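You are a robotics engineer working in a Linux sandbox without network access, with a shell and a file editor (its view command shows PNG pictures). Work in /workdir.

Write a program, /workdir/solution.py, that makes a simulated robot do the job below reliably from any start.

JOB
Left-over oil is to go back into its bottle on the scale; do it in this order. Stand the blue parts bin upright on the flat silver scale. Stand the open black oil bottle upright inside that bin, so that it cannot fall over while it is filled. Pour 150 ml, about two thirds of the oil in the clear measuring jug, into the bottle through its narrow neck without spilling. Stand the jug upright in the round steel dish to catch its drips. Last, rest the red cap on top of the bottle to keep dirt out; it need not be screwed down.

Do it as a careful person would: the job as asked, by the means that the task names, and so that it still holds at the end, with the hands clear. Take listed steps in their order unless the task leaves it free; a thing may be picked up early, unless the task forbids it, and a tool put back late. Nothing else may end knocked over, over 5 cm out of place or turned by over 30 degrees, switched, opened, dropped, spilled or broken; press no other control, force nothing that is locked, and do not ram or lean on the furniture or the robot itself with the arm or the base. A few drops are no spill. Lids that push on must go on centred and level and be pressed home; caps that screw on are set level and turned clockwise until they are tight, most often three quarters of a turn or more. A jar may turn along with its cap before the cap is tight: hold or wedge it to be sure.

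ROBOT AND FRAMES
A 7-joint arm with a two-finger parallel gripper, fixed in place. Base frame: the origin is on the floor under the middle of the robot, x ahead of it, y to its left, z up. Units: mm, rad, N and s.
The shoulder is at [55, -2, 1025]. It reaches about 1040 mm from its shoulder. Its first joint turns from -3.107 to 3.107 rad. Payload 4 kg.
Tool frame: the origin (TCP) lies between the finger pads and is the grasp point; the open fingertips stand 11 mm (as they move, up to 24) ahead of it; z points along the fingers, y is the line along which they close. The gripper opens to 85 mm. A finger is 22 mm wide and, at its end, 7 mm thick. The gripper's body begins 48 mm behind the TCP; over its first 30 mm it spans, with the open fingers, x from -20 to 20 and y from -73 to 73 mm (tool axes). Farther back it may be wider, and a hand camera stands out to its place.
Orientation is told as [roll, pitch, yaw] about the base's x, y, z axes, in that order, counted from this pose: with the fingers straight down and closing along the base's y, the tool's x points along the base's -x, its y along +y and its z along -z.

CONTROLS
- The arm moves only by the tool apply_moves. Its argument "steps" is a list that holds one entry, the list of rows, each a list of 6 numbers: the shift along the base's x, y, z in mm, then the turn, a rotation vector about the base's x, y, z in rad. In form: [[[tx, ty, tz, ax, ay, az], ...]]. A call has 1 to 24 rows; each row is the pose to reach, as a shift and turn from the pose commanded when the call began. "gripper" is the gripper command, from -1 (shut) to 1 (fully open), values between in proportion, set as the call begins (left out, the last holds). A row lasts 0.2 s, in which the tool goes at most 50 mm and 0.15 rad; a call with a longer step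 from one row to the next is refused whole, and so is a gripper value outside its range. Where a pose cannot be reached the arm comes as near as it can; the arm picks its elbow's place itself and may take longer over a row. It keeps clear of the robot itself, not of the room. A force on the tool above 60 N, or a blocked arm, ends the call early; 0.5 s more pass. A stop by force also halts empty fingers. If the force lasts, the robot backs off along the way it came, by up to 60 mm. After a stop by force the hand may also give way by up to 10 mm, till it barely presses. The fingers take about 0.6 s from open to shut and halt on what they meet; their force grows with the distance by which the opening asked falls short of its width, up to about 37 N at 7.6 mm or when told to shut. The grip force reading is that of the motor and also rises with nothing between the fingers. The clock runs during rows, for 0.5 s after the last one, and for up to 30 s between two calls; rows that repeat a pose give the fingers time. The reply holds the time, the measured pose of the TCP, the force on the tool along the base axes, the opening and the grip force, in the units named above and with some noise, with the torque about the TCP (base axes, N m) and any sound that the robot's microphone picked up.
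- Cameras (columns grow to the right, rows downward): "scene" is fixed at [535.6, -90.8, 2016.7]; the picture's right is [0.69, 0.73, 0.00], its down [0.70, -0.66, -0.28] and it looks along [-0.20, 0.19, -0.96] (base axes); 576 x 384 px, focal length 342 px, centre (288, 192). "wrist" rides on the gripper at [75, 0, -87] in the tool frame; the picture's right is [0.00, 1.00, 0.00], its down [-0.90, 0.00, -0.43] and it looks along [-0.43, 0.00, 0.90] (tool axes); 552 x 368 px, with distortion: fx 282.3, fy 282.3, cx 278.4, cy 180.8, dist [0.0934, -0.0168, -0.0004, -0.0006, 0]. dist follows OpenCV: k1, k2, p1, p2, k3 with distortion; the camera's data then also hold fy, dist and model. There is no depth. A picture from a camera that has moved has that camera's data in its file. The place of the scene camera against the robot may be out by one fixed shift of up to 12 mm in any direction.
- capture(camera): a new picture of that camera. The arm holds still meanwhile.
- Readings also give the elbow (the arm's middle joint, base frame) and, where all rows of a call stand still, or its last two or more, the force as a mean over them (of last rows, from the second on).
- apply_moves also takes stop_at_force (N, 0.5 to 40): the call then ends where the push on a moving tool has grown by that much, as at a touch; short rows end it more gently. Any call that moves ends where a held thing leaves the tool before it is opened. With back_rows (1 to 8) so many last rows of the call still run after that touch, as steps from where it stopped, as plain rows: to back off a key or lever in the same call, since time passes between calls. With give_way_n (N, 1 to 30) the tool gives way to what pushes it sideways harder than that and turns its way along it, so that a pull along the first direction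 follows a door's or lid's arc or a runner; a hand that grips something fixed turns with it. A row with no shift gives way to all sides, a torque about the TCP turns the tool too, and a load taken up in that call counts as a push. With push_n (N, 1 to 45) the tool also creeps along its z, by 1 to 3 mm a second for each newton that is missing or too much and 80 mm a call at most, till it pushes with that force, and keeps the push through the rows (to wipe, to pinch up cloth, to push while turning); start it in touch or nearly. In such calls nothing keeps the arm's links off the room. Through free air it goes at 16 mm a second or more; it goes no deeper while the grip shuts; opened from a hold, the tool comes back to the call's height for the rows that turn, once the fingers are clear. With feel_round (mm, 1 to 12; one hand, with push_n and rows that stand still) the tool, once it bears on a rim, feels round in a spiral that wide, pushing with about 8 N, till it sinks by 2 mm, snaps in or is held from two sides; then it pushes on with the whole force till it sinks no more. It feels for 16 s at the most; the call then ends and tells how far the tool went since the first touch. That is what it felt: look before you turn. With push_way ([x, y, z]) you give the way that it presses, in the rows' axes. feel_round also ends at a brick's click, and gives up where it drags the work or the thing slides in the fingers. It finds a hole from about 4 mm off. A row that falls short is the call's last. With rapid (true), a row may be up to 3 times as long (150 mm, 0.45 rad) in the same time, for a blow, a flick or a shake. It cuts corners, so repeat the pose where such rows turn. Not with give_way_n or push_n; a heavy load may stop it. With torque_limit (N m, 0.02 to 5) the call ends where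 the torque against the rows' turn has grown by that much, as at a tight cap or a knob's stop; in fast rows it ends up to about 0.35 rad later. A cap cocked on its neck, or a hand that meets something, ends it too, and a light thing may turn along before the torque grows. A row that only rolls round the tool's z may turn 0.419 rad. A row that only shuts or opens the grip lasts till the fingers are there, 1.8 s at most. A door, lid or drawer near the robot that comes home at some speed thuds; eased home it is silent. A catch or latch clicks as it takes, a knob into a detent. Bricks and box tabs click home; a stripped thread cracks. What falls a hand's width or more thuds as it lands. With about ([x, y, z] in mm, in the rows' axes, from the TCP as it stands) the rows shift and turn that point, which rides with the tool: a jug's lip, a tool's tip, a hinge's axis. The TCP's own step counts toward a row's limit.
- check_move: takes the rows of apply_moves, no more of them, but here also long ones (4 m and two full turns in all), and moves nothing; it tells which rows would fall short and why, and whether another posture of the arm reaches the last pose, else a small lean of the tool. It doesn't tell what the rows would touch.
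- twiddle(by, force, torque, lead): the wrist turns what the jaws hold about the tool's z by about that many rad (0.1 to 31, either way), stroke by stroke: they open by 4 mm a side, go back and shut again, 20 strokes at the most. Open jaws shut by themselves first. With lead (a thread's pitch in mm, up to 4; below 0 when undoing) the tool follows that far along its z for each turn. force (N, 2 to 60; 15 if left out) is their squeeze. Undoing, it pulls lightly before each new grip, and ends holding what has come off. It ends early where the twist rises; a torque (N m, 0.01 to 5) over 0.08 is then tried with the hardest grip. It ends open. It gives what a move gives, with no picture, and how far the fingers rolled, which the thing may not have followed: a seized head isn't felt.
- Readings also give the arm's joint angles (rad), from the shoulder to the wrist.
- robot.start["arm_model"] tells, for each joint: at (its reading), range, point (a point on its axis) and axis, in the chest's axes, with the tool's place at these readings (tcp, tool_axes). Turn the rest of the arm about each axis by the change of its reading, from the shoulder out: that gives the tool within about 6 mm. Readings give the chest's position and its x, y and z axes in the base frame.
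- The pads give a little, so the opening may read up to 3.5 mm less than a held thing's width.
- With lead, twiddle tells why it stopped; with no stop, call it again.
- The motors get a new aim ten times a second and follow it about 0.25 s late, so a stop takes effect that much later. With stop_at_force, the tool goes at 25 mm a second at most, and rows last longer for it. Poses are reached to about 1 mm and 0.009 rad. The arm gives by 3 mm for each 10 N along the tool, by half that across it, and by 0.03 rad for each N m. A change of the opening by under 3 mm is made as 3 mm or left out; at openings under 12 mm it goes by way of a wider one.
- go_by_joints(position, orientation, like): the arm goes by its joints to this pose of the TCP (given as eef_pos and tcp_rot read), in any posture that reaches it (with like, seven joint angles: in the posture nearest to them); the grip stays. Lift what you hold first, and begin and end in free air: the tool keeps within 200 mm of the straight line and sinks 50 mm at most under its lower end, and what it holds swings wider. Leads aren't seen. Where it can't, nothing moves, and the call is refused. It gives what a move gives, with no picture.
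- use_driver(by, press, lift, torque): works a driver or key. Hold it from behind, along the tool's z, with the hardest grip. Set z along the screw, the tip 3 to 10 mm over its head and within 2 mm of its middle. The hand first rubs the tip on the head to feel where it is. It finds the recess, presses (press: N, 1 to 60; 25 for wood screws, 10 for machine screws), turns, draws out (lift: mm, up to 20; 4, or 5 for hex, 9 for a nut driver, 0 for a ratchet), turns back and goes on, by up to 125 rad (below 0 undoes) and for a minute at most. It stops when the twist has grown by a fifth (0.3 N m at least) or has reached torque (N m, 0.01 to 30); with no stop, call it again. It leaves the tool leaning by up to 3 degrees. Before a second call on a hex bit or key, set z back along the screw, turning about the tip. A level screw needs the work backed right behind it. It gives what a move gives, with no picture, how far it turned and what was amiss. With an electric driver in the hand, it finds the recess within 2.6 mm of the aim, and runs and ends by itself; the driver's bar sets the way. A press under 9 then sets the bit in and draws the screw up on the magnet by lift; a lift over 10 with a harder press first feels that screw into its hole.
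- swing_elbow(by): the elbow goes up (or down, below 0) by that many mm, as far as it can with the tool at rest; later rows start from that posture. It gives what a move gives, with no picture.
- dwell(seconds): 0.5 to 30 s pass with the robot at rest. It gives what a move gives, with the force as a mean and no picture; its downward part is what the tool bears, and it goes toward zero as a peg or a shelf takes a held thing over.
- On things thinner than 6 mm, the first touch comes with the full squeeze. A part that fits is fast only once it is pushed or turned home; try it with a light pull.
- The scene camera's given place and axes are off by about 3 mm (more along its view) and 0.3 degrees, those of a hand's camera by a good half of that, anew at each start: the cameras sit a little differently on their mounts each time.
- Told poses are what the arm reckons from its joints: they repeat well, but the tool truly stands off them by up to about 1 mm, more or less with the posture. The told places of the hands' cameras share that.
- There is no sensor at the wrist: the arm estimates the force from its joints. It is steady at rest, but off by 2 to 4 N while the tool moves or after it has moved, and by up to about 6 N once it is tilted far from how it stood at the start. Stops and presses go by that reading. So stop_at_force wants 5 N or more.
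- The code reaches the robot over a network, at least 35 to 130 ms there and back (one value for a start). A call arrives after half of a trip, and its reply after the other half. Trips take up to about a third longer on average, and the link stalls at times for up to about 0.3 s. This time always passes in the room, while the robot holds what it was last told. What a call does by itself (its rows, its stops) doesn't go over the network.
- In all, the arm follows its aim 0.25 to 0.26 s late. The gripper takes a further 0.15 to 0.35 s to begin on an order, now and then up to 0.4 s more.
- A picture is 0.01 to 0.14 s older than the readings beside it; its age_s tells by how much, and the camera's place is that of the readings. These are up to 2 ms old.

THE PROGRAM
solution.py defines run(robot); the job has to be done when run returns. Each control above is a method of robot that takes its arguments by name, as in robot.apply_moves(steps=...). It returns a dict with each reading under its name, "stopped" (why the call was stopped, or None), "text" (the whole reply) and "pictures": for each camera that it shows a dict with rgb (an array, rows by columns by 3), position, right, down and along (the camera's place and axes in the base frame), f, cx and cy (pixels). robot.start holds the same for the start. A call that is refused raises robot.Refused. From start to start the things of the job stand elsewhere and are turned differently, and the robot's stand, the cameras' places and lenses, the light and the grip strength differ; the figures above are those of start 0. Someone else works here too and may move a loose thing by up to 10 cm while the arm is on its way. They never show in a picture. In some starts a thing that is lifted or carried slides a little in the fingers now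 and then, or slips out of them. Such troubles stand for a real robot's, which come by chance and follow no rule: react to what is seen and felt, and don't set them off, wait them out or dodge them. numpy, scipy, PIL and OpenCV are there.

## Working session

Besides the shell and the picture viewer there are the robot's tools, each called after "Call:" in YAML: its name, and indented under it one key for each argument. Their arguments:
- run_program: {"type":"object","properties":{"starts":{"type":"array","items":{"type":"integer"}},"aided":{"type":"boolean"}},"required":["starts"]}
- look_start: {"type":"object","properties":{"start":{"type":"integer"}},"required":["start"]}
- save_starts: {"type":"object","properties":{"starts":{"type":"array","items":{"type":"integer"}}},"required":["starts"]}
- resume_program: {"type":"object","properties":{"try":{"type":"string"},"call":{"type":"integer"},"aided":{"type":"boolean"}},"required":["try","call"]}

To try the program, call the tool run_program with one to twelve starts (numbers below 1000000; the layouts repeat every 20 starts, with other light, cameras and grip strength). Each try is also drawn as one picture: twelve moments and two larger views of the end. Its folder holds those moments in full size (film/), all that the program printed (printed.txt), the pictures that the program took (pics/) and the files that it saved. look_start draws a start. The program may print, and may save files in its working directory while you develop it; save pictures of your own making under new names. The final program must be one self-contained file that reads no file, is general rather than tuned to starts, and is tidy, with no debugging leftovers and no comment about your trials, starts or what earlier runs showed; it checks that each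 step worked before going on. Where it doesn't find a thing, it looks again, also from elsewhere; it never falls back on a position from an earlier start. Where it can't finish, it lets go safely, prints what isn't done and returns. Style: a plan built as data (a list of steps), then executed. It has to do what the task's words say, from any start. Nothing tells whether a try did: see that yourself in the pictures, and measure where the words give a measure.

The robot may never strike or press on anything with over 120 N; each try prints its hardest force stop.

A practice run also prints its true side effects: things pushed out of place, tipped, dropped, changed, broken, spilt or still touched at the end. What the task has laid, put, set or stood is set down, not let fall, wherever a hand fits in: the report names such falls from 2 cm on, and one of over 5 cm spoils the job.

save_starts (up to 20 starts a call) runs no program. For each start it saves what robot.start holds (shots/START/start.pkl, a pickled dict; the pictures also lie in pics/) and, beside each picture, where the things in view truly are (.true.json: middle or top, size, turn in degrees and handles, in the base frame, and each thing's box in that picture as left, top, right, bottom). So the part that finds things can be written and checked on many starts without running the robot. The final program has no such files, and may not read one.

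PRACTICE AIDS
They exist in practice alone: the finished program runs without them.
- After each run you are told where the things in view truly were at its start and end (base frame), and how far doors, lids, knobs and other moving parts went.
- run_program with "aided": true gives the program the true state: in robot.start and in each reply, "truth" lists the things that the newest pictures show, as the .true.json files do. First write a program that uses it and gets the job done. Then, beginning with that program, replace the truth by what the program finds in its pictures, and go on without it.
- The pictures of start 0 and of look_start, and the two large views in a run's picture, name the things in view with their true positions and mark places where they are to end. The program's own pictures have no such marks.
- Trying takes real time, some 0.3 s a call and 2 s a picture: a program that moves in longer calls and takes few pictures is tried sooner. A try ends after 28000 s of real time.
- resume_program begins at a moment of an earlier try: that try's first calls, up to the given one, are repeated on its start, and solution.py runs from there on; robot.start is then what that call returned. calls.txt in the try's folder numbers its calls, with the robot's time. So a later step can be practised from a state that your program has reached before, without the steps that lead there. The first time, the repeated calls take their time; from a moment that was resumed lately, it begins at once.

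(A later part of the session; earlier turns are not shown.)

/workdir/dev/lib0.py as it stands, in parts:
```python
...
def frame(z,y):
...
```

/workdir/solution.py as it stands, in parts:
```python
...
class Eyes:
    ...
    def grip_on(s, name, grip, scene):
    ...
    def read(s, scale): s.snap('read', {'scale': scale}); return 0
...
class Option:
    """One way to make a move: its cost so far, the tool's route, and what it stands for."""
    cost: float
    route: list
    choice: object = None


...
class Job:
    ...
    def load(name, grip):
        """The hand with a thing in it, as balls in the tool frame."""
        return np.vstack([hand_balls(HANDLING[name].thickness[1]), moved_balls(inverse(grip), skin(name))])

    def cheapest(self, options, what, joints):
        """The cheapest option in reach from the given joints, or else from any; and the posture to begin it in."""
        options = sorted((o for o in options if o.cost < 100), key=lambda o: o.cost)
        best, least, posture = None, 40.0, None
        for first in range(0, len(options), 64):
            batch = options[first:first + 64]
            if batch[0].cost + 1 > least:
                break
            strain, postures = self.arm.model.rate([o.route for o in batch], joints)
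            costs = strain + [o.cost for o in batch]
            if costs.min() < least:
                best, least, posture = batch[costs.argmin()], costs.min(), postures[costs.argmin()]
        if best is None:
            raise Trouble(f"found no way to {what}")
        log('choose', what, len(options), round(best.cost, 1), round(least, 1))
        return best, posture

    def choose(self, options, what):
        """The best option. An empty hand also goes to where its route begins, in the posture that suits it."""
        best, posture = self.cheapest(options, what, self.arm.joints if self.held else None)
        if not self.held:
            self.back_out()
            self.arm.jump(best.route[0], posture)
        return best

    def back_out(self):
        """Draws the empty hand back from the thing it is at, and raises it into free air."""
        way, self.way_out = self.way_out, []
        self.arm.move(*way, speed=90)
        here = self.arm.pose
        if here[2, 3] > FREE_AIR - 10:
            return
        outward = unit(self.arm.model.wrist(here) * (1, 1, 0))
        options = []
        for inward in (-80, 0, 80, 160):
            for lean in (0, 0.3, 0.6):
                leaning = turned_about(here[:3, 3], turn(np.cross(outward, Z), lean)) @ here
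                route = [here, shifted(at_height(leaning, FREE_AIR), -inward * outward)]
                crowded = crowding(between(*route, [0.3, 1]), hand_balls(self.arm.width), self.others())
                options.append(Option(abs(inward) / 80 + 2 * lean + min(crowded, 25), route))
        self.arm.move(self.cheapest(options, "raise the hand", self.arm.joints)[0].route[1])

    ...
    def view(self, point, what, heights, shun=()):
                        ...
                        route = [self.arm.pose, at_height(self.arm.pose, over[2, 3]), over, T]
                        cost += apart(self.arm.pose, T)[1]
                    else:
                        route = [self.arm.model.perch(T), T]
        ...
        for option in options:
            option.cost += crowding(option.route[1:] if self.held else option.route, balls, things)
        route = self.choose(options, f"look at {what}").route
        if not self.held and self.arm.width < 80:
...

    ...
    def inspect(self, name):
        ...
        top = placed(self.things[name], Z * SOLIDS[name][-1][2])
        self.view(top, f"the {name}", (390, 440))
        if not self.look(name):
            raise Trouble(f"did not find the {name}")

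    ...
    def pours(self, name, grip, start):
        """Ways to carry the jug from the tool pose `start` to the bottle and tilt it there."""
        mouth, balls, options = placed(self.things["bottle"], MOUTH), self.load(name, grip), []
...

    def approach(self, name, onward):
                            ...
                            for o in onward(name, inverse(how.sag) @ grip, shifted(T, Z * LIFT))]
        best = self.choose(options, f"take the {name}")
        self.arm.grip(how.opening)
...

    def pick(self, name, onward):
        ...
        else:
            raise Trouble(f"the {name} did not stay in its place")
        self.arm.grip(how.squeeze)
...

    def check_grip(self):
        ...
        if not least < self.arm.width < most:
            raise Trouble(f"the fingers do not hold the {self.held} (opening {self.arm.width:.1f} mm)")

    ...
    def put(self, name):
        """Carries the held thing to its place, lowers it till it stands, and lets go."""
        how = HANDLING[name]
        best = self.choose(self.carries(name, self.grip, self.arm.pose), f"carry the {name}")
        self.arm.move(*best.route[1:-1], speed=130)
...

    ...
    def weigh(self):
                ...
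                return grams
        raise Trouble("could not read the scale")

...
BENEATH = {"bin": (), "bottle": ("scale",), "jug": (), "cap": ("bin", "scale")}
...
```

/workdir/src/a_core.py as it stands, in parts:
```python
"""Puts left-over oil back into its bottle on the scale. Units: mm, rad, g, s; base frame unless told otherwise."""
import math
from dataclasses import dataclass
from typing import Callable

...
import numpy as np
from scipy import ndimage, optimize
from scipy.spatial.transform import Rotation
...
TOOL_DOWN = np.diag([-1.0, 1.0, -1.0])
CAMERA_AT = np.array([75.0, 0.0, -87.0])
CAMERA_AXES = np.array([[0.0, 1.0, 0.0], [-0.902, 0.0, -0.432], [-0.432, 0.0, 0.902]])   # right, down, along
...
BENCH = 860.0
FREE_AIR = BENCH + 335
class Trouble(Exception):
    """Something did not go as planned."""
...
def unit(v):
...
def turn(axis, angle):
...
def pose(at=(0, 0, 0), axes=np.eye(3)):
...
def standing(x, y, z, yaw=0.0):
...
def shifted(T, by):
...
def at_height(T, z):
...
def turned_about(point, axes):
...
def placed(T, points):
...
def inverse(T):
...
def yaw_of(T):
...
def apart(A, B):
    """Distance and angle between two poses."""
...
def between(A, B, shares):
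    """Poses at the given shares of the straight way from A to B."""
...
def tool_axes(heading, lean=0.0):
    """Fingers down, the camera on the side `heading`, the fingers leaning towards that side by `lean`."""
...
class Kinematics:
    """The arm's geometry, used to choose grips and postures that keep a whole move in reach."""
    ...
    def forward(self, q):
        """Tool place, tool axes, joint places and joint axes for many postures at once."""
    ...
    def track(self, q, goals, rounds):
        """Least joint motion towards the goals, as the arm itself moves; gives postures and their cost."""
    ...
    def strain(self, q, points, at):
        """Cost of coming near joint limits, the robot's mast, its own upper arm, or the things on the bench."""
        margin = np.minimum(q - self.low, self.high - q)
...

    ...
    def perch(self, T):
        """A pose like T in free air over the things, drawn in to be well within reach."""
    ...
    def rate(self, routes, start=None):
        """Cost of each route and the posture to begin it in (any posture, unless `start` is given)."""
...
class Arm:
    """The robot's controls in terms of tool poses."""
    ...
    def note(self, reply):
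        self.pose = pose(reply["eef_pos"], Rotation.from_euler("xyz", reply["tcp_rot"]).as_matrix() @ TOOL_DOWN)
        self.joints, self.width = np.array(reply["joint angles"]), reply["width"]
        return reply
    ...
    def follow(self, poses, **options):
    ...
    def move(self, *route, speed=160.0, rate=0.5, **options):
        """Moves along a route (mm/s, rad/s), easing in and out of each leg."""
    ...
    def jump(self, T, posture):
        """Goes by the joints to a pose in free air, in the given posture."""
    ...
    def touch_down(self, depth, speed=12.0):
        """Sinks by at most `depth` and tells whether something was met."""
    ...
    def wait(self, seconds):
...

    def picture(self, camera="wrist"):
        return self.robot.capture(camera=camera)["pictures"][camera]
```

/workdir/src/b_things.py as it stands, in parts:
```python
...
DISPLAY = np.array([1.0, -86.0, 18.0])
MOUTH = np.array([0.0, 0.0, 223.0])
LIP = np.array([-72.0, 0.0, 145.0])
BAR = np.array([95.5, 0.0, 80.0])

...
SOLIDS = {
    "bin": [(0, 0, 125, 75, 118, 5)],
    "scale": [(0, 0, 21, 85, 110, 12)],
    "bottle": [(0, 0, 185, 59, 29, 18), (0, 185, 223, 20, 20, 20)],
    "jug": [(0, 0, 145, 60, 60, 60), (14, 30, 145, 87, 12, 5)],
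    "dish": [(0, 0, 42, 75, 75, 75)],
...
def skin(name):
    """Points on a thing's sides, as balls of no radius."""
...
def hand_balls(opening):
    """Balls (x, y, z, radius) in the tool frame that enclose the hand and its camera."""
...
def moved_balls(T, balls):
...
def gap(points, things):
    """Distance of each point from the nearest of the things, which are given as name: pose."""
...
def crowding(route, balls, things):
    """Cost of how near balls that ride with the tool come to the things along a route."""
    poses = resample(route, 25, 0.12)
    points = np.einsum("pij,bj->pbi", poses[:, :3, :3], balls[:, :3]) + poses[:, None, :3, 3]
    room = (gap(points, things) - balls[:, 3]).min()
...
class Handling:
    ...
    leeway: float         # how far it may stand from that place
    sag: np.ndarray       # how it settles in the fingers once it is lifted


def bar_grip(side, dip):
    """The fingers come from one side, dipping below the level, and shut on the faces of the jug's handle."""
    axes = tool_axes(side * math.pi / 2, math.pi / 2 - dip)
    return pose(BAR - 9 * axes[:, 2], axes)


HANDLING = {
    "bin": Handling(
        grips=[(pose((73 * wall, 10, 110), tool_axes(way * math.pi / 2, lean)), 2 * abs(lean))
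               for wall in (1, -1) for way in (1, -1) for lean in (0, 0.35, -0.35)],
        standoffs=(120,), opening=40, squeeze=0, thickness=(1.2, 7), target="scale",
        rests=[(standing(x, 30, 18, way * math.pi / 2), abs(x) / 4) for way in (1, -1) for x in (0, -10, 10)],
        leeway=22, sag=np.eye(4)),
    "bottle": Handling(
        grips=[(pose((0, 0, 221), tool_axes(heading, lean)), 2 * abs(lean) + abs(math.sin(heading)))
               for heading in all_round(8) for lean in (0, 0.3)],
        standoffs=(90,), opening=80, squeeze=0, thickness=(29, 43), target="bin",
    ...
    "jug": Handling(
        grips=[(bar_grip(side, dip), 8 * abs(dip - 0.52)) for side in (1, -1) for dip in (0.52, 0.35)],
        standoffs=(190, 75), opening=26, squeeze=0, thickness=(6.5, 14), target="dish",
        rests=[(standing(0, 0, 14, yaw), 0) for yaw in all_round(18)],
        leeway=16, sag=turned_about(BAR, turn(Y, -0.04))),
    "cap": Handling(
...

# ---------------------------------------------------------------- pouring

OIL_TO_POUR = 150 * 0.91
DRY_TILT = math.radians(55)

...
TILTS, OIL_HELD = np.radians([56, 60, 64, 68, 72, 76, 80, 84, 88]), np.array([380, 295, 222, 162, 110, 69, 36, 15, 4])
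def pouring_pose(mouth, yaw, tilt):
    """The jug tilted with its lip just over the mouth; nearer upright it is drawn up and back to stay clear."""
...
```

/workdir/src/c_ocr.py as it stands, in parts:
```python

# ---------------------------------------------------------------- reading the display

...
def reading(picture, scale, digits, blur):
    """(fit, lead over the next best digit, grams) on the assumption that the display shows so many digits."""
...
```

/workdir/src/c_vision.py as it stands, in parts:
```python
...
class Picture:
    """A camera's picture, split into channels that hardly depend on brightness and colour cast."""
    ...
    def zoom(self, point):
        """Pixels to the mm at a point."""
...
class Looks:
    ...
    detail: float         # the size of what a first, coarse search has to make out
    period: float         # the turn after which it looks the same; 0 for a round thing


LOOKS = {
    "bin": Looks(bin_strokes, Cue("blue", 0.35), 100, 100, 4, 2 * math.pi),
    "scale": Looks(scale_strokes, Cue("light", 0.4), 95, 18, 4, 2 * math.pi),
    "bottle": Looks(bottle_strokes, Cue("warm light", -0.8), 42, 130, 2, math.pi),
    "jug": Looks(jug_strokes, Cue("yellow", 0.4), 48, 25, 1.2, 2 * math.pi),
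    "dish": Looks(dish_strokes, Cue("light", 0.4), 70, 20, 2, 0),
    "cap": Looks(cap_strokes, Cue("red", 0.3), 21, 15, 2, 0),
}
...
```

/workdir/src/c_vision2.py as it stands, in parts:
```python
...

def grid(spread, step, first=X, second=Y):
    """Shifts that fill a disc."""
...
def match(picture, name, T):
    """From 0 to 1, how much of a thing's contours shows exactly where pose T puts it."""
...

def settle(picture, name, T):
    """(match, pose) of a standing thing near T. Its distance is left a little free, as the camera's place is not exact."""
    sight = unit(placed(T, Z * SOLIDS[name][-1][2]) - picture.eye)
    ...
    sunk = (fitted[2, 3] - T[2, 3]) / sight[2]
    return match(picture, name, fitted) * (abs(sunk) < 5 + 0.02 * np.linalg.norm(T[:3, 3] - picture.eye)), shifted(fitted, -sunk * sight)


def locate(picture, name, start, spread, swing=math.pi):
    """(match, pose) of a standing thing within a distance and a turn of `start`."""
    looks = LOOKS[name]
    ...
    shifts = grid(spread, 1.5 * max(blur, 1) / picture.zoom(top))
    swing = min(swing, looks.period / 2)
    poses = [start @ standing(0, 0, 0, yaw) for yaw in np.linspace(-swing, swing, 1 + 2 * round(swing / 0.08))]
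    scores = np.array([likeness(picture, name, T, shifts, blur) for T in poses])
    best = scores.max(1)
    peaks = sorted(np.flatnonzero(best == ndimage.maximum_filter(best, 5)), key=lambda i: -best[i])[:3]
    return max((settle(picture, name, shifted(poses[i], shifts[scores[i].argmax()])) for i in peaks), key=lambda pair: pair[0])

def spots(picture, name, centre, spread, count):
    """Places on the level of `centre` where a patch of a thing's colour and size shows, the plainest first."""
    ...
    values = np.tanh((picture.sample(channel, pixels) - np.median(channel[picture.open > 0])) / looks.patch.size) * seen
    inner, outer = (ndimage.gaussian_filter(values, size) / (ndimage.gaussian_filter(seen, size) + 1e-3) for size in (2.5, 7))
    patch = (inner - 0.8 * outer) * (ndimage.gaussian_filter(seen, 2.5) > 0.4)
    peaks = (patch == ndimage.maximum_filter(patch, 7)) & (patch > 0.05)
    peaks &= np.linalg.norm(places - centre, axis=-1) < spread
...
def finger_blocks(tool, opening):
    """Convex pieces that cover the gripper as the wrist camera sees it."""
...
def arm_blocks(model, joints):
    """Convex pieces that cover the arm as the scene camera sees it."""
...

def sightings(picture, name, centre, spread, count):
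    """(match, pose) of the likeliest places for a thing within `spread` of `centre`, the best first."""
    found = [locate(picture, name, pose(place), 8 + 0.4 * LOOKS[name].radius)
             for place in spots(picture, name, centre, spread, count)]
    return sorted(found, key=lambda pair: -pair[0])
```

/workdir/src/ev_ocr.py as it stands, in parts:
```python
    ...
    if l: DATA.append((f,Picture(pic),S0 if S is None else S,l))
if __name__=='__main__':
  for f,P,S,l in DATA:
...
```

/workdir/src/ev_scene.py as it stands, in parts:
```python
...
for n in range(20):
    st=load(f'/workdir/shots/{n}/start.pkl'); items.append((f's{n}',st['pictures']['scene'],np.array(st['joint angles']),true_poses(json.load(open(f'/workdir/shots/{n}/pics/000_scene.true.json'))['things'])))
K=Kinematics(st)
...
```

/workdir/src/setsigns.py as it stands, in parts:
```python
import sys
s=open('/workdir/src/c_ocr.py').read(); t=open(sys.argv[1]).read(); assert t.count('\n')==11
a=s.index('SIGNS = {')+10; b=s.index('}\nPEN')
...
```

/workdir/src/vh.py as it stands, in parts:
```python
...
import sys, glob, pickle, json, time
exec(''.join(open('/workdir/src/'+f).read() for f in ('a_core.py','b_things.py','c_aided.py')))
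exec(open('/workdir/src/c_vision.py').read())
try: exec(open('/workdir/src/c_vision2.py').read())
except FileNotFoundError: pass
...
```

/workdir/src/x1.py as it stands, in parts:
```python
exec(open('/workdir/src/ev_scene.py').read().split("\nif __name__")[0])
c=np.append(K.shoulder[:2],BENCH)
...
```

```bash
cd /workdir/src && mkdir -p old && cp *.py old/ && python3 - <<'EOF'
s=open('c_vision2.py').read()
s=s.replace('''    inner, outer = (ndimage.gaussian_filter(values, size) / (ndimage.gaussian_filter(seen, size) + 1e-3) for size in (2.5, 7))
    patch = (inner - 0.8 * outer) * (ndimage.gaussian_filter(seen, 2.5) > 0.4)
''','''    patch = ndimage.gaussian_filter(values, 2.5) - 0.8 * ndimage.gaussian_filter(values, 7)
''')
s=s[:s.index('def sightings')]+'''def sightings(picture, name, centre, spread, count):
    """The likeliest places for a thing within `spread` of `centre`, the best first."""
    found = [locate(picture, name, pose(place), max(8 + 0.4 * LOOKS[name].radius, 15 / picture.zoom(place)))
             for place in spots(picture, name, centre, spread, count)]
    return sorted(found, key=lambda fit: -fit.match)


def best_fit(picture, name, near):
    """The best place for a thing at or round about the pose `near`."""
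    fits = [locate(picture, name, near, 22), *sightings(picture, name, near[:3, 3], 220, 3)]
    return max(fits, key=lambda fit: fit.match)
'''
s=s.replace('''def settle(picture, name, T):
    """(match, pose) of a standing thing near T. Its distance is left a little free, as the camera's place is not exact."""''','''def settle(picture, name, T):
    """The fit of a standing thing at about pose T. Its distance is left free, as the camera's place is not exact."""''')
s=s.replace('''    return match(picture, name, fitted) * (abs(sunk) < 5 + 0.02 * np.linalg.norm(T[:3, 3] - picture.eye)), shifted(fitted, -sunk * sight)''','''    on_level = abs(sunk) < 5 + 0.02 * np.linalg.norm(T[:3, 3] - picture.eye)
    return Fit(match(picture, name, fitted) * on_level, shifted(fitted, -sunk * sight))''')
s=s.replace('"""(match, pose) of a standing thing within a distance and a turn of `start`."""','"""The best fit of a standing thing, turned any way, within a distance of `start`."""')
s=s.replace('def locate(picture, name, start, spread, swing=math.pi):','def locate(picture, name, start, spread):')
s=s.replace('''    swing = min(swing, looks.period / 2)
    poses = [start @ standing(0, 0, 0, yaw) for yaw in np.linspace(-swing, swing, 1 + 2 * round(swing / 0.08))]
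''','''    poses = [start @ standing(0, 0, 0, yaw) for yaw in np.arange(0, looks.period + 0.01, 0.08)]
''')
s=s.replace('''    peaks = sorted(np.flatnonzero(best == ndimage.maximum_filter(best, 5)), key=lambda i: -best[i])[:3]
    return max((settle(picture, name, shifted(poses[i], shifts[scores[i].argmax()])) for i in peaks), key=lambda pair: pair[0])''','''    peaks = sorted(np.flatnonzero(best == ndimage.maximum_filter(best, 5, mode="wrap")), key=lambda i: -best[i])
    fits = [settle(picture, name, shifted(poses[i], shifts[scores[i].argmax()])) for i in peaks[:3]]
    return max(fits, key=lambda fit: fit.match)''')
s=s.replace('''def grid(spread''','''class Fit(NamedTuple):
    match: float
    pose: np.ndarray


def grid(spread''')
open('c_vision2.py','w').write(s)
s=open('a_core.py').read()
s=s.replace('from typing import Callable','from typing import Callable, NamedTuple').replace('from scipy import ndimage, optimize','from scipy import ndimage')
s=s.replace('''    def picture(self, camera="wrist"):''','''    def capture(self, camera):''')
open('a_core.py','w').write(s)
s=open('c_vision.py').read()
s=s.replace('''; 0 for a round thing
''','''; 0 for a round thing
    sure: float           # the match from which a fit is believed
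''')
for k,v in (('4, 2 * math.pi),\n    "scale"','4, 2 * math.pi, 0.42),\n    "scale"'),('4, 2 * math.pi),\n    "bottle"','4, 2 * math.pi, 0.55),\n    "bottle"'),('2, math.pi),','2, math.pi, 0.38),'),('1.2, 2 * math.pi),','1.2, 2 * math.pi, 0.22),'),('70, 20, 2, 0),','70, 20, 2, 0, 0.3),'),('15, 2, 0),','15, 2, 0, 0.45),')):
    assert k in s,k; s=s.replace(k,v)
open('c_vision.py','w').write(s)
s=open('c_ocr.py').read()
s+='''

def grams_shown(picture, scale):
    """The number on the scale's display, or None where it is not plain."""
    fit, lead, grams = max(reading(picture, scale, digits, blur) for digits in (3, 4) for blur in (2, 3.5, 5))
    return grams if fit > 0.8 and lead > 1.5 else None
'''
open('c_ocr.py','w').write(s)
s=open('b_things.py').read()
s=s.replace('BAR = np.array([95.5, 0.0, 80.0])','BAR = np.array([94.2, 0.0, 80.0])')
s=s.replace('''def bar_grip(side, dip):
    """The fingers come from one side, dipping below the level, and shut on the faces of the jug's handle."""
    axes = tool_axes(side * math.pi / 2, math.pi / 2 - dip)
    return pose(BAR - 9 * axes[:, 2], axes)
''','''def grip_on(point, heading, lean):
    """The tool pose that has a point between the pads, near their ends."""
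    axes = tool_axes(heading, lean)
    return pose(point - 9 * axes[:, 2], axes)
''')
s=s.replace('''[(pose((0, 0, 221), tool_axes(heading, lean)), 2 * abs(lean) + abs(math.sin(heading)))
               for heading in all_round(8) for lean in (0, 0.3)]''','''[(grip_on(Z * (212 + 5 * math.sin(lean)), heading, lean), 3 * lean + abs(math.sin(heading)))
               for heading in all_round(8) for lean in (0, 0.3, 0.6, 0.9)]''')
s=s.replace('''[(bar_grip(side, dip), 8 * abs(dip - 0.52)) for side in (1, -1) for dip in (0.52, 0.35)]''','''[(grip_on(BAR, side * math.pi / 2, lean), 8 * (lean - 1.05)) for side in (1, -1) for lean in (1.05, 1.22)]''')
s=s.replace('''    sag: np.ndarray       # how it settles in the fingers once it is lifted
''','''    sag: float = 0.0      # how far it tips about the jug's handle once it is lifted
    snug: bool = False    # whether it goes home only where it is centred exactly
''')
s=s.replace(', sag=np.eye(4)),','),').replace('sag=turned_about(BAR, turn(Y, -0.04))','sag=0.04').replace('leeway=7),','leeway=7, snug=True),')
s=s.replace('''    sag: float = 0.0      # how far it tips about the jug's handle once it is lifted''','''    sag: float = 0.0      # how far it tips forward in the fingers once it is lifted''')
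s=s.replace('''    snug: bool = False    # whether it goes home only where it is centred exactly
''','''    snug: bool = False    # whether it goes home only where it is centred exactly

    def loaded(self, grip):
        """The tool's pose in the thing's frame once the fingers bear its weight."""
        return turned_about(grip[:3, 3], turn(Y, self.sag)) @ grip
''')
s=s.replace('''# ---------------------------------------------------------------- pouring
''','''BENEATH = {"bin": ("scale",), "bottle": ("bin", "scale"), "jug": ("dish",), "cap": ("bottle", "bin", "scale")}
LIFT = 40

# Where a snug thing is tried, nearest first: a honeycomb of shifts 1.4 mm apart.
HONEYCOMB = sorted((1.4 * np.array([a + b / 2, b * 0.866, 0]) for a in range(-3, 4) for b in range(-3, 4)),
                   key=np.linalg.norm)[:31]


# ---------------------------------------------------------------- pouring
''').replace('}\n\n\nBENEATH','}\nBENEATH')
open('b_things.py','w').write(s)
EOF
cat > d_job.py <<'EOF'


# ---------------------------------------------------------------- the job

@dataclass
class Option:
    """One way to make a move: its cost so far, the tool's route, and what it stands for."""
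    cost: float
    route: list
    choice: object = None


def drawn_back(T, distance):
    return T @ pose(-Z * distance)


def level_distance(A, B):
    return np.linalg.norm(A[:2, 3] - B[:2, 3])


def top_of(name, T):
    return placed(T, Z * SOLIDS[name][-1][2])


class Job:
    def __init__(self, robot):
        self.arm = Arm(robot)
        self.things = {}                     # name: pose, as it last stood
        self.held = self.grip = None         # the thing in the hand, and the tool's pose in its frame
        self.way_out = []                    # leads the empty hand away from the thing it is at
        self.tare, self.poured, self.tilt, self.weighed = None, 0.0, None, True

    # ---- choosing moves

    def others(self, *but):
        things = {name: T for name, T in self.things.items() if name not in (*but, self.held)}
        return dict(things, robot=pose(self.arm.model.shoulder))

    def carried(self):
        return self.arm.pose @ inverse(self.grip)

    @staticmethod
    def load(name, grip):
        """The hand with a thing in it, as balls in the tool frame."""
        return np.vstack([hand_balls(HANDLING[name].thickness[1]), moved_balls(inverse(grip), skin(name))])

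    def cheapest(self, options, what, joints):
        """The cheapest option in reach from the given joints, or else from any; and the posture to begin it in."""
        options = sorted((o for o in options if o.cost < 100), key=lambda o: o.cost)
        best, least, posture = None, 40.0, None
        for first in range(0, len(options), 64):
            batch = options[first:first + 64]
            if batch[0].cost + 1 > least:
                break
            strain, postures = self.arm.model.rate([o.route for o in batch], joints)
            costs = strain + [o.cost for o in batch]
            if costs.min() < least:
                best, least, posture = batch[costs.argmin()], costs.min(), postures[costs.argmin()]
        if best is None:
            raise Trouble(f"found no way to {what}")
        return best, posture

    def choose(self, options, what):
        """The best option. An empty hand also goes to where its route begins, in the posture that suits it."""
        best, posture = self.cheapest(options, what, self.arm.joints if self.held else None)
        if not self.held:
            self.back_out()
            self.arm.jump(best.route[0], posture)
        return best

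    def back_out(self):
        """Draws the empty hand back from the thing it is at, and raises it into free air."""
        way, self.way_out = self.way_out, []
        self.arm.move(*way, speed=90)
        here = self.arm.pose
        if here[2, 3] > FREE_AIR - 10:
            return
        outward = unit(self.arm.model.wrist(here) * (1, 1, 0))
        options = []
        for inward in (-80, 0, 80, 160):
            for lean in (0, 0.3, 0.6):
                leaning = turned_about(here[:3, 3], turn(np.cross(outward, Z), lean)) @ here
                route = [here, shifted(at_height(leaning, FREE_AIR), -inward * outward)]
                crowded = crowding(between(*route, [0.3, 1]), hand_balls(self.arm.width), self.others())
                options.append(Option(abs(inward) / 80 + 2 * lean + min(crowded, 25), route))
        self.arm.move(self.cheapest(options, "raise the hand", self.arm.joints)[0].route[1])

    # ---- looking

    def scene_picture(self):
        return Picture(self.arm.capture("scene"), arm_blocks(self.arm.model, self.arm.joints))

    def wrist_picture(self):
        hiding = finger_blocks(self.arm.pose, self.arm.width)
        if self.held:
            hiding.append(placed(self.carried(), skin(self.held)[:, :3]))
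        return Picture(self.arm.capture("wrist"), hiding)

    def viewpoints(self, point, heights):
        """Tool poses from which the wrist camera has a clear view of a point, each with its cost."""
        if self.held:
            steeper = -np.sign(self.grip[1, 2])
            aims = [(steeper * aside, down) for aside in (0.15, 0.4) for down in (-0.35, -0.15, 0.05)]
            holds = [(turn(Z, yaw) @ turn(X, roll * steeper) @ turn(Y, pitch) @ self.grip[:3, :3], 2 * roll)
                     for yaw in all_round(18) for roll in (0, 0.35, 0.7) for pitch in (-0.35, 0, 0.35)]
        else:
            aims = [(0, -0.1)]
            holds = [(tool_axes(heading, lean), 0) for heading in all_round(12) for lean in (0.35, 0.6, 0.85)]
        for (axes, cost), aim, height in itertools.product(holds, aims, heights):
            ray = axes @ unit(np.append(aim, 1) @ CAMERA_AXES)
            if -ray[2] > 0.62:
                distance = (point[2] - BENCH - height) / ray[2]
                T = pose(point - distance * ray - axes @ CAMERA_AT, axes)
                blocking = dict(self.others(), **({self.held: T @ inverse(self.grip)} if self.held else {}))
                if gap(point - np.outer(np.arange(60, distance - 40, 20), ray), blocking).min() > 18:
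                    yield T, cost + distance / 40 + 15 * (1 + ray[2]) - 8

    def view(self, point, what, heights=(390, 440), dislike=lambda T: 0):
        """Brings the wrist camera to where it sees a point; gives the way back."""
        here, options = self.arm.pose, []
        balls = self.load(self.held, self.grip) if self.held else hand_balls(85)
        for T, cost in self.viewpoints(point, heights):
            if placed(T, balls[:, :3])[:, 2].min() < BENCH + 50:
                continue
            if self.held:
                over = at_height(T, max(T[2, 3], here[2, 3]))
                options.append(Option(cost + dislike(T) + apart(here, T)[1], [here, at_height(here, over[2, 3]), over, T]))
            else:
                options.append(Option(cost + dislike(T), [self.arm.model.perch(T), T]))
        options = sorted(options, key=lambda o: o.cost)[:900]
        for option in options:
            option.cost += crowding(option.route[bool(self.held):], balls, self.others())
        route = self.choose(options, f"look at {what}").route
        if not self.held and self.arm.width < 80:
            self.arm.grip(85)
        self.arm.move(*route[1:])
        return route[-2::-1]

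    def levels(self, name):
        """The heights at which a thing may stand, the one it is thought to be at first."""
        levels = [self.things[name][2, 3]] if name in self.things else []
        levels.append(BENCH)
        if name in HANDLING and HANDLING[name].target in self.things:
            levels.append((self.things[HANDLING[name].target] @ HANDLING[name].rests[0][0])[2, 3])
        return [z for i, z in enumerate(levels) if all(abs(z - other) > 6 for other in levels[:i])]

    def surveyed(self, picture, name, level):
        """The places at which a scene picture shows a thing."""
        fits = sightings(picture, name, at_height(pose(self.arm.model.shoulder), level)[:3, 3], 950, 7)
        return [fit.pose for fit in fits if fit.match > LOOKS[name].sure]

    def survey(self):
        """Learns where all the things stand."""
        picture = self.scene_picture()
        for name in LOOKS:
            for T in self.surveyed(picture, name, BENCH)[:1]:
                self.things[name] = T
        for name in LOOKS:
            if name not in self.things:
                self.inspect(name)

    def likely_places(self, name):
        """Where a thing was last, then wherever else the cameras show it as the hand roams over the bench."""
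        levels = self.levels(name)
        if name in self.things:
            yield self.things.pop(name)
        middle = np.mean([T[:2, 3] for T in self.things.values()] or [(500, 0)], 0)
        for swing, reach in ((0, 450), (0.7, 450), (-0.7, 450), (0, 700), (0.6, 700), (-0.6, 700)):
            lookout = turn(Z, math.atan2(middle[1], middle[0]) + swing) @ (reach, 0, BENCH)
            try:
                self.view(lookout, "the bench", (480,))
            except Trouble:
                continue
            scene, wrist = self.scene_picture(), self.wrist_picture()
            for level in levels:
                fits = sightings(wrist, name, lookout + Z * (level - BENCH), 450, 5)
                yield from [fit.pose for fit in fits if fit.match > LOOKS[name].sure][:1]
                yield from self.surveyed(scene, name, level)[:1]

    def look_down(self, name, dislike=lambda T: 0):
        """Looks at a thing from above and notes its pose; tells whether it was there."""
        near = self.things[name]
        self.view(top_of(name, near), f"the {name}", dislike=dislike)
        picture = self.wrist_picture()
        for level in self.levels(name):
            fit = best_fit(picture, name, at_height(near, level))
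            if fit.match > LOOKS[name].sure:
                self.things[name] = fit.pose
                return level_distance(near, fit.pose) < 40 or self.look_down(name, dislike)
        return False

    def inspect(self, name):
        """Finds a thing's pose with the wrist camera."""
        for T in self.likely_places(name):
            self.things[name] = T
            if self.look_down(name):
                return
            del self.things[name]
        raise Trouble(f"did not find the {name}")

    def pinpoint(self, name):
        """Finds a thing's pose from two sides, so that the camera's slight offset on its mount drops out."""
        self.inspect(name)
        first, side = self.things[name], self.arm.pose[:3, 1]
        if not self.look_down(name, lambda T: 8 * (1 + T[:3, 1] @ side)) or level_distance(first, self.things[name]) > 10:
            raise Trouble(f"the {name} did not stay in its place")
        a, b, u, v = (complex(*p[:2]) for p in (first[:3, 3], self.things[name][:3, 3], side, self.arm.pose[:3, 1]))
        middle = (a * v - b * u) / (v - u) if abs(v - u) > 1 else (a + b) / 2
        self.things[name][:2, 3] = middle.real, middle.imag

    def has_moved(self, name):
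        """Whether a thing is gone from its place, as far as the wrist camera sees from where it is."""
        picture, T = self.wrist_picture(), self.things[name]
        there, best = settle(picture, name, T), best_fit(picture, name, T)
        if level_distance(best.pose, T) > 20 and best.match > max(there.match + 0.1, LOOKS[name].sure):
            self.things[name] = best.pose
            return True
        return there.match < 0.8 * LOOKS[name].sure or level_distance(there.pose, T) > 8

    # ---- picking and placing

    def carry(self, name, grip, start, goal, rim):
        """The best way to bring a held thing from the tool pose `start` over a rim of some height to a goal."""
        balls, here, ways = self.load(name, grip), start @ inverse(grip), []
        lowest = max(here[2, 3], rim + 45)
        for height in sorted({lowest, max(lowest, BENCH + 190), max(lowest, BENCH + 285)}):
            route = [at_height(here, height) @ grip, at_height(goal, height) @ grip, at_height(goal, rim + 45) @ grip]
            crowded = crowding(route, balls, self.others(name))
            ways.append(Option(crowded + (height - lowest) / 100 + 0.3 * apart(here, goal)[1], [start, *route, goal @ grip]))
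            if not crowded:
                break
        best = min(ways, key=lambda o: o.cost)
        best.cost += crowding(best.route[-2:], balls, self.others(name, *BENEATH[name]))
        return best

    def carries(self, name, grip, start):
        """Ways to carry a held thing to its place."""
        how, options = HANDLING[name], []
        target = self.things[how.target]
        for rest, cost in how.rests:
            way = self.carry(name, grip, start, target @ rest, top_of(how.target, target)[2])
            options.append(Option(way.cost + cost, way.route, rest))
        return options

    def pours(self, name, grip, start):
        """Ways to carry the jug from the tool pose `start` to the bottle and tilt it there."""
        mouth, balls, options = placed(self.things["bottle"], MOUTH), self.load(name, grip), []
        for yaw in all_round(24):
            poses = [pouring_pose(mouth, yaw, tilt) @ grip for tilt in np.radians([0, 20, 40, 55, 70, 84])]
            route = [start, at_height(start, max(start[2, 3], poses[0][2, 3])), poses[0],
                     jug_over(mouth, yaw, 30) @ grip, *poses]
            cost = crowding(route[1:], balls, self.others(name, "bottle")) + apart(start, poses[0])[1]
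            options.append(Option(cost, route, yaw))
        return options

    def approach(self, name, onward):
        """Brings the open fingers round a thing, in a grip that suits the moves that `onward` offers."""
        how, start, options = HANDLING[name], self.things[name], []
        for grip, cost in how.grips:
            T = start @ grip
            hover = drawn_back(T, how.standoffs[0])
            route = [self.arm.model.perch(hover), hover, T]
            cost += crowding(route, hand_balls(how.opening), self.others(name))
            cost += crowding(route[:2], hand_balls(how.opening), {name: start})
            if cost < 100:
                options += [Option(cost + o.cost, route + o.route, grip)
                            for o in onward(name, how.loaded(grip), shifted(T, Z * LIFT))]
        grip = self.choose(options, f"take the {name}").choice
        self.arm.grip(how.opening)
        for standoff in how.standoffs:
            self.arm.move(drawn_back(start @ grip, standoff))
            self.way_out = [drawn_back(start @ grip, how.standoffs[0])]
            if self.has_moved(name):
                raise Trouble(f"the {name} is no longer where it was")
        self.arm.move(drawn_back(start @ grip, 45), speed=90)
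        self.arm.move(start @ grip, speed=25, stop_at_force=12.0)
        return grip

    def pick(self, name, onward):
        how = HANDLING[name]
        (self.pinpoint if how.snug else self.inspect)(name)
        grip = self.approach(name, onward)
        self.arm.grip(how.squeeze)
        self.held, self.grip, self.way_out = name, how.loaded(grip), []
        self.check_grip()
        self.arm.move(shifted(self.arm.pose, Z * LIFT), speed=40)
        self.check_grip()

    def holding(self):
        least, most = HANDLING[self.held].thickness
        return least < self.arm.width < most

    def check_grip(self):
        if not self.holding():
            raise Trouble(f"the fingers do not hold the {self.held}")

    def lower(self, goal, above):
        """Lowers the held thing from some height over a pose till it touches; gives how much too high it then is."""
        self.arm.move(shifted(goal @ self.grip, Z * above), speed=70, stop_at_force=15.0 if above < 0 else None)
        touched = self.arm.touch_down(above + 12)
        self.check_grip()
        if not touched:
            raise Trouble(f"the {self.held} met nothing beneath it")
        return self.carried()[2, 3] - goal[2, 3]

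    def seat(self, goal):
        """Feels for the place at which a snug thing slips over the rim beneath it, lifting it between the tries."""
        first = self.lower(goal, 30)
        height = first
        for shift in [*HONEYCOMB[1:], HONEYCOMB[0]]:
            if height < max(12, first - 8):
                return
            self.arm.move(shifted(self.arm.pose, Z * 6), speed=40)
            height = self.lower(shifted(goal, shift), first + 5)

    def put(self, name):
        """Carries the held thing to its place, lowers it till it stands, and lets go."""
        how = HANDLING[name]
        best = self.choose(self.carries(name, self.grip, self.arm.pose), f"carry the {name}")
        self.arm.move(*best.route[1:-1], speed=130)
        self.check_grip()
        self.check_target(name)
        goal = self.things[how.target] @ best.choice
        if how.snug:
            self.seat(goal)
        else:
            self.lower(goal, 30)
        self.release(self.carried() if how.snug else goal)

    def check_target(self, name):
        pass

    def release(self, where):
        self.things[self.held] = standing(*where[:3, 3], yaw_of(where))
        self.arm.grip(HANDLING[self.held].opening)
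        self.held, self.way_out = None, [drawn_back(self.arm.pose, 70)]

    def transfer(self, name):
        how = HANDLING[name]
        if self.held != name:
            (self.pinpoint if how.snug else self.inspect)(how.target)
            self.pick(name, self.carries)
        self.put(name)

    def in_place(self, name):
        """Whether a thing stands upright where it belongs."""
        how = HANDLING[name]
        self.inspect(name)
        T, target = self.things[name], self.things[how.target]
        return any(level_distance(T, target @ rest) < how.leeway and -6 < T[2, 3] - (target @ rest)[2, 3] < 25
                   for rest, _ in how.rests)

    # ---- pouring

    def weigh(self):
        """Reads the scale, from further places where the display is not plain."""
        eyes = []
        for _ in range(4):
            way = self.view(placed(self.things["scale"], DISPLAY), "the display", range(220, 470, 40), lambda T: sum(
                10 * max(0, 1 - np.linalg.norm(placed(T, CAMERA_AT) - eye) / 150) for eye in eyes))
            grams = grams_shown(self.wrist_picture(), self.things["scale"])
            eyes.append(placed(self.arm.pose, CAMERA_AT))
            self.arm.move(*way)
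            if grams is not None:
                return grams
        raise Trouble("could not read the scale")

    def tap_bottle(self, yaw):
        """Touches the mouth lightly with the jug's foot. That tells how far the jug has slid, and wakes the scale."""
        mouth = placed(self.things["bottle"], MOUTH)
        slid = self.lower(jug_over(mouth, yaw, 0), 30)
        self.grip = pose(Z * slid) @ self.grip
        self.arm.move(jug_over(mouth, yaw, 30) @ self.grip, pouring_pose(mouth, yaw, 0) @ self.grip, speed=90)

    def tilt_jug(self, yaw, tilt, rate):
        mouth, now = placed(self.things["bottle"], MOUTH), math.acos(min(1, self.carried()[2, 2]))
        tilts = np.linspace(now, tilt, math.ceil(abs(tilt - now) / rate / 0.2) + 2)
        self.arm.follow([pouring_pose(mouth, yaw, t) @ self.grip for t in tilts[1:]])

    def bring_jug(self):
        """Holds the jug ready beside the mouth; gives the way that it faces."""
        best = self.choose(self.pours("jug", self.grip, self.arm.pose), "pour")
        self.arm.move(*best.route[1:3], speed=130)
        self.tap_bottle(best.choice)
        return best.choice

    def pour_portion(self, tilt):
        yaw = self.bring_jug()
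        brink = DRY_TILT if self.tilt is None else self.tilt - 0.06
        self.weighed = False
        try:
            self.tilt_jug(yaw, brink, 0.28)
            self.tilt_jug(yaw, tilt, 0.025)
            self.tilt = tilt
            self.arm.wait(6)
        finally:
            self.tilt_jug(yaw, 0, 0.3)
        self.tap_bottle(yaw)

    def note_weight(self):
        poured = self.weigh() - self.tare
        if not self.poured < poured < self.poured + 2 * OIL_TO_POUR:
            raise Trouble("the scale does not show the oil that was poured")
        self.poured, self.weighed = poured, True

    def pour(self, name):
        """Pours in portions, and weighs after each."""
        if self.held != name:
            self.pinpoint("bottle")
            if self.tare is None:
                self.tare = self.weigh()
            self.inspect(HANDLING[name].target)
            self.pick(name, self.pours)
        if not self.weighed:
            self.bring_jug()
            self.note_weight()
        while self.poured < OIL_TO_POUR - 5 and (self.tilt or 0) < TILTS[-1]:
            self.pour_portion(next_tilt(self.tilt, OIL_TO_POUR - self.poured))
            self.note_weight()

    def poured_enough(self, _):
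        return self.poured >= OIL_TO_POUR - 5

    # ---- when a step goes wrong

    def recover(self):
        """Gets to where a step can begin anew."""
        if self.held and self.holding():
            self.arm.move(shifted(self.arm.pose, Z * 20), speed=40)
        elif self.held:
            self.release(at_height(self.carried(), self.things[self.held][2, 3]))

    def let_go(self):
        """Sets a held thing back where it stood, and takes the hand clear."""
        if self.held:
            home = self.things[self.held]
            way = self.carry(self.held, self.grip, self.arm.pose, home, home[2, 3] + 20)
            self.arm.move(*self.choose([way], f"put the {self.held} back").route[1:-1], speed=130)
            self.lower(home, 30)
            self.release(home)
        self.back_out()


# ---------------------------------------------------------------- the plan

class Step(NamedTuple):
    words: str
    thing: str
    do: Callable
    worked: Callable


PLAN = [
    Step("stand the bin on the scale", "bin", Job.transfer, Job.in_place),
    Step("stand the bottle in the bin", "bottle", Job.transfer, Job.in_place),
    Step("pour 150 ml of oil into the bottle", "jug", Job.pour, Job.poured_enough),
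    Step("stand the jug in the dish", "jug", Job.transfer, Job.in_place),
    Step("rest the cap on the bottle", "cap", Job.transfer, Job.in_place),
]
ATTEMPTS = 5


def carry_out(job, step, mishaps):
    """Tries a step till its check passes; tells whether it did."""
    for _ in range(ATTEMPTS):
        try:
            step.do(job, step.thing)
            if step.worked(job, step.thing):
                return True
            print(f"Could not yet {step.words}: its check failed.")
        except mishaps as mishap:
            print(f"Could not yet {step.words}: {mishap}.")
            job.recover()
    return False


def run(robot):
    job, left, mishaps = Job(robot), list(PLAN), (Trouble, robot.Refused)
    try:
        job.survey()
        while left and carry_out(job, left[0], mishaps):
            left.pop(0)
    except mishaps as mishap:
        print(f"Stopped: {mishap}.")
    try:
        job.let_go()
    except mishaps as mishap:
        print(f"Could not take the hand clear: {mishap}.")
    print(f"Poured {job.poured / OIL_DENSITY:.0f} ml by the scale.")
    print("Not done: " + "; ".join(step.words for step in left) + "." if left else "All steps are done.")
EOF
python3 - <<'EOF'
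s=open('/workdir/src/d_job.py').read()
s=s.replace(", speed=70, stop_at_force=15.0 if above < 0 else None)",", speed=70)")
open('/workdir/src/d_job.py','w').write(s)
s=open('/workdir/src/a_core.py').read()
s=s.replace("import math\n","import itertools\nimport math\n")
open('/workdir/src/a_core.py','w').write(s)
s=open('/workdir/src/b_things.py').read()
s=s.replace("OIL_TO_POUR = 150 * 0.91","OIL_DENSITY = 0.91\nOIL_TO_POUR = 150 * OIL_DENSITY")
s=s.replace("DRY_TILT = math.radians(55)","DRY_TILT, FIRST_TILT = math.radians(55), math.radians(69)")
s+='''

def jug_over(mouth, yaw, height):
    """The jug upright, with its foot at some height over the mouth."""
    return standing(*(mouth + Z * height), yaw) @ pose(-25 * X)


def next_tilt(last, lack):
    """The tilt that pours nearly as much more (g) as is lacking."""
    if last is None:
        return FIRST_TILT
    keep = np.interp(last, TILTS, OIL_HELD) - 0.95 * lack
    return np.interp(keep, OIL_HELD[::-1], TILTS[::-1])
'''
open('/workdir/src/b_things.py','w').write(s)
EOF
cat > z_dev.py <<'EOF'


# ======== development only
import pickle, time as _time
np.set_printoptions(suppress=True, linewidth=200)
NAMES = {'bin': 'parts bin', 'bottle': 'motor oil bottle', 'jug': 'measuring jug', 'cap': 'lid', 'scale': 'kitchen scale', 'dish': 'steel parts dish'}
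def log(*a):
    with open('log.txt', 'a') as f: print(*a, file=f)
def true_poses(truth):
    raw = {t['name']: t for t in truth or []}; out = {}
    for k, n in NAMES.items():
        if n in raw:
            t = raw[n]; T = standing(t['centre'][0], t['centre'][1], t['foot_top_z'][0], math.radians(t['yaw']))
            out[k] = T @ pose((-14, 0, 0)) if k == 'jug' else T
    if 'scale' not in out and 'kitchen scale pan' in raw:
        t = raw['kitchen scale pan']; out['scale'] = standing(*t['top'][:2], 860, math.radians(t['yaw'])) @ pose((0, -18, 0))
    if 'dish' not in out and 'dish' in raw: out['dish'] = standing(*raw['dish']['top'][:2], 860, 0)
    return out
class Dev: n = 0; T = {}; job = None; label = 'x'; raw = {}; touched = set(); clock = 0
def _wrap(cls, name, before=None, after=None):
    f = getattr(cls, name)
    def g(s, *a, **k):
        if before: before(s, *a)
        r = f(s, *a, **k)
        if after: after(s, r, *a)
        return r
    setattr(cls, name, g)
def _capture(s, camera):
    rep = s.robot.capture(camera=camera); Dev.n += 1; j = Dev.job; now = true_poses(rep.get('truth')); Dev.raw = {t['name']: t for t in rep.get('truth') or []}
    if j.held: Dev.touched.add(j.held)
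    for k, T in now.items():
        if k in Dev.T and k not in Dev.touched and level_distance(T, Dev.T[k]) > 5: log('MOVED', Dev.n, Dev.label, k, (T - Dev.T[k])[:3, 3].round(0), round(math.degrees(yaw_of(T) - yaw_of(Dev.T[k]))), 'tcp', s.pose[:3, 3].round(0), 'at', T[:3, 3].round(0), 't', rep.get('clock'))
    Dev.T.update(now)
    pickle.dump(dict(pic=rep['pictures'][camera], pose=s.pose, joints=s.joints, width=s.width, truth=rep.get('truth'), all=dict(Dev.T), scene=dict(j.things), held=j.held, grip=j.grip), open(f'p{Dev.n:02d}_{Dev.label}{"_s" if camera == "scene" else ""}.pkl', 'wb'))
    return rep['pictures'][camera]
Arm.capture = _capture
def _err(name, T):
    if name not in Dev.T: return ''
    G = Dev.T[name]; p = LOOKS[name].period or 1e-9
    return f"{(T - G)[:3, 3].round(1)} {math.degrees((yaw_of(T) - yaw_of(G) + p / 2) % p - p / 2):.1f}"
def _label(l): Dev.label = l
def _init(s, r, robot): Dev.job = s; Dev.T = true_poses(robot.start.get('truth'))
_wrap(Job, '__init__', after=_init)
_wrap(Job, 'survey', lambda s: _label('survey'))
_wrap(Job, 'look_down', lambda s, n, *a: _label('find_' + n), lambda s, r, n, *a: log('look', Dev.n, n, r, Dev.m, _err(n, s.things[n])))
_wrap(Job, 'pinpoint', after=lambda s, r, n: log('pinpoint', n, _err(n, s.things[n])))
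_wrap(Job, 'has_moved', lambda s, n: _label('near_' + n), lambda s, r, n: log('near', Dev.n, n, r, Dev.m))
_wrap(Job, 'weigh', lambda s: _label('read'), lambda s, r: log('weigh', r, s.tilt and round(math.degrees(s.tilt), 1)))
_wrap(Job, 'lower', after=lambda s, r, *a: log('touch', s.held, round(r, 1)))
_wrap(Job, 'recover', lambda s: log('RECOVER', s.held, s.arm.width, s.arm.pose[:3, 3].round(0)))
_best_fit, _reading = best_fit, grams_shown
def best_fit(p, n, near): r = _best_fit(p, n, near); Dev.m = round(float(r.match), 2); return r
def grams_shown(p, S):
    r = max(reading(p, S, d, b) for d in (3, 4) for b in (2, 3.5, 5)); log('ocr', Dev.n, round(float(r[0]), 2), round(float(r[1]), 2), r[2]); return _reading(p, S)
def _hover(s, name):
    if not Dev.raw: return
    _label('hover_' + name); s.arm.capture('wrist'); s.arm.capture('scene')
_wrap(Job, 'check_target', _hover)
def _pouring(s, seconds):
    if not Dev.raw: return
    _label('pour'); s.capture('scene'); j = Dev.job; t = Dev.raw.get(NAMES['jug'])
    if t: log('pouring', (placed(inverse(j.carried()), t['centre']) - [14, 0, 72.5]).round(1), t['tilt'], round(math.degrees(j.tilt), 1))
_wrap(Arm, 'wait', after=lambda s, r, sec: _pouring(s, sec))
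EOF
cat > build.sh <<'EOF'
#!/bin/sh
# build.sh [dev]
cd /workdir/src; cat a_core.py b_things.py c_vision.py c_vision2.py c_ocr.py d_job.py > /workdir/solution.py
[ "$1" = dev ] && cat z_dev.py >> /workdir/solution.py
python3 -c "import ast;ast.parse(open('/workdir/solution.py').read())"; wc -l /workdir/solution.py
EOF
chmod +x build.sh
cat > fake.py <<'EOF'
# kinematic stand-in for the robot, to try the planner offline
import sys, pickle, json, time, math, numpy as np, os
os.chdir('/tmp')
exec(''.join(open('/workdir/src/'+f).read() for f in ('a_core.py','b_things.py','c_vision.py','c_vision2.py','c_ocr.py','d_job.py')))
exec(open('/workdir/src/z_dev.py').read().split('class Dev')[0])
class Fake:
    class Refused(Exception): pass
    def __init__(s,n,move=None):
        s.start=pickle.load(open(f'/workdir/shots/{n}/start.pkl','rb')); s.T=true_poses(json.load(open(f'/workdir/shots/{n}/pics/000_scene.true.json'))['things'])
        if move: move(s.T)
        s.K=Kinematics(s.start); s.q=np.array([s.start['joint angles']]); s.w=85; s.t=0; s.worst=0; s.room=1e3; s.swing=0
    def cur(s): at,R,_,_=s.K.forward(s.q); return pose(at[0],R[0])
    def rep(s,stopped=None):
        T=s.cur(); return {'eef_pos':T[:3,3].tolist(),'tcp_rot':Rotation.from_matrix(T[:3,:3]@TOOL_DOWN).as_euler('xyz').tolist(),'joint angles':s.q[0].tolist(),'width':s.w,'stopped':stopped}
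    def apply_moves(s,steps,gripper=None,stop_at_force=None):
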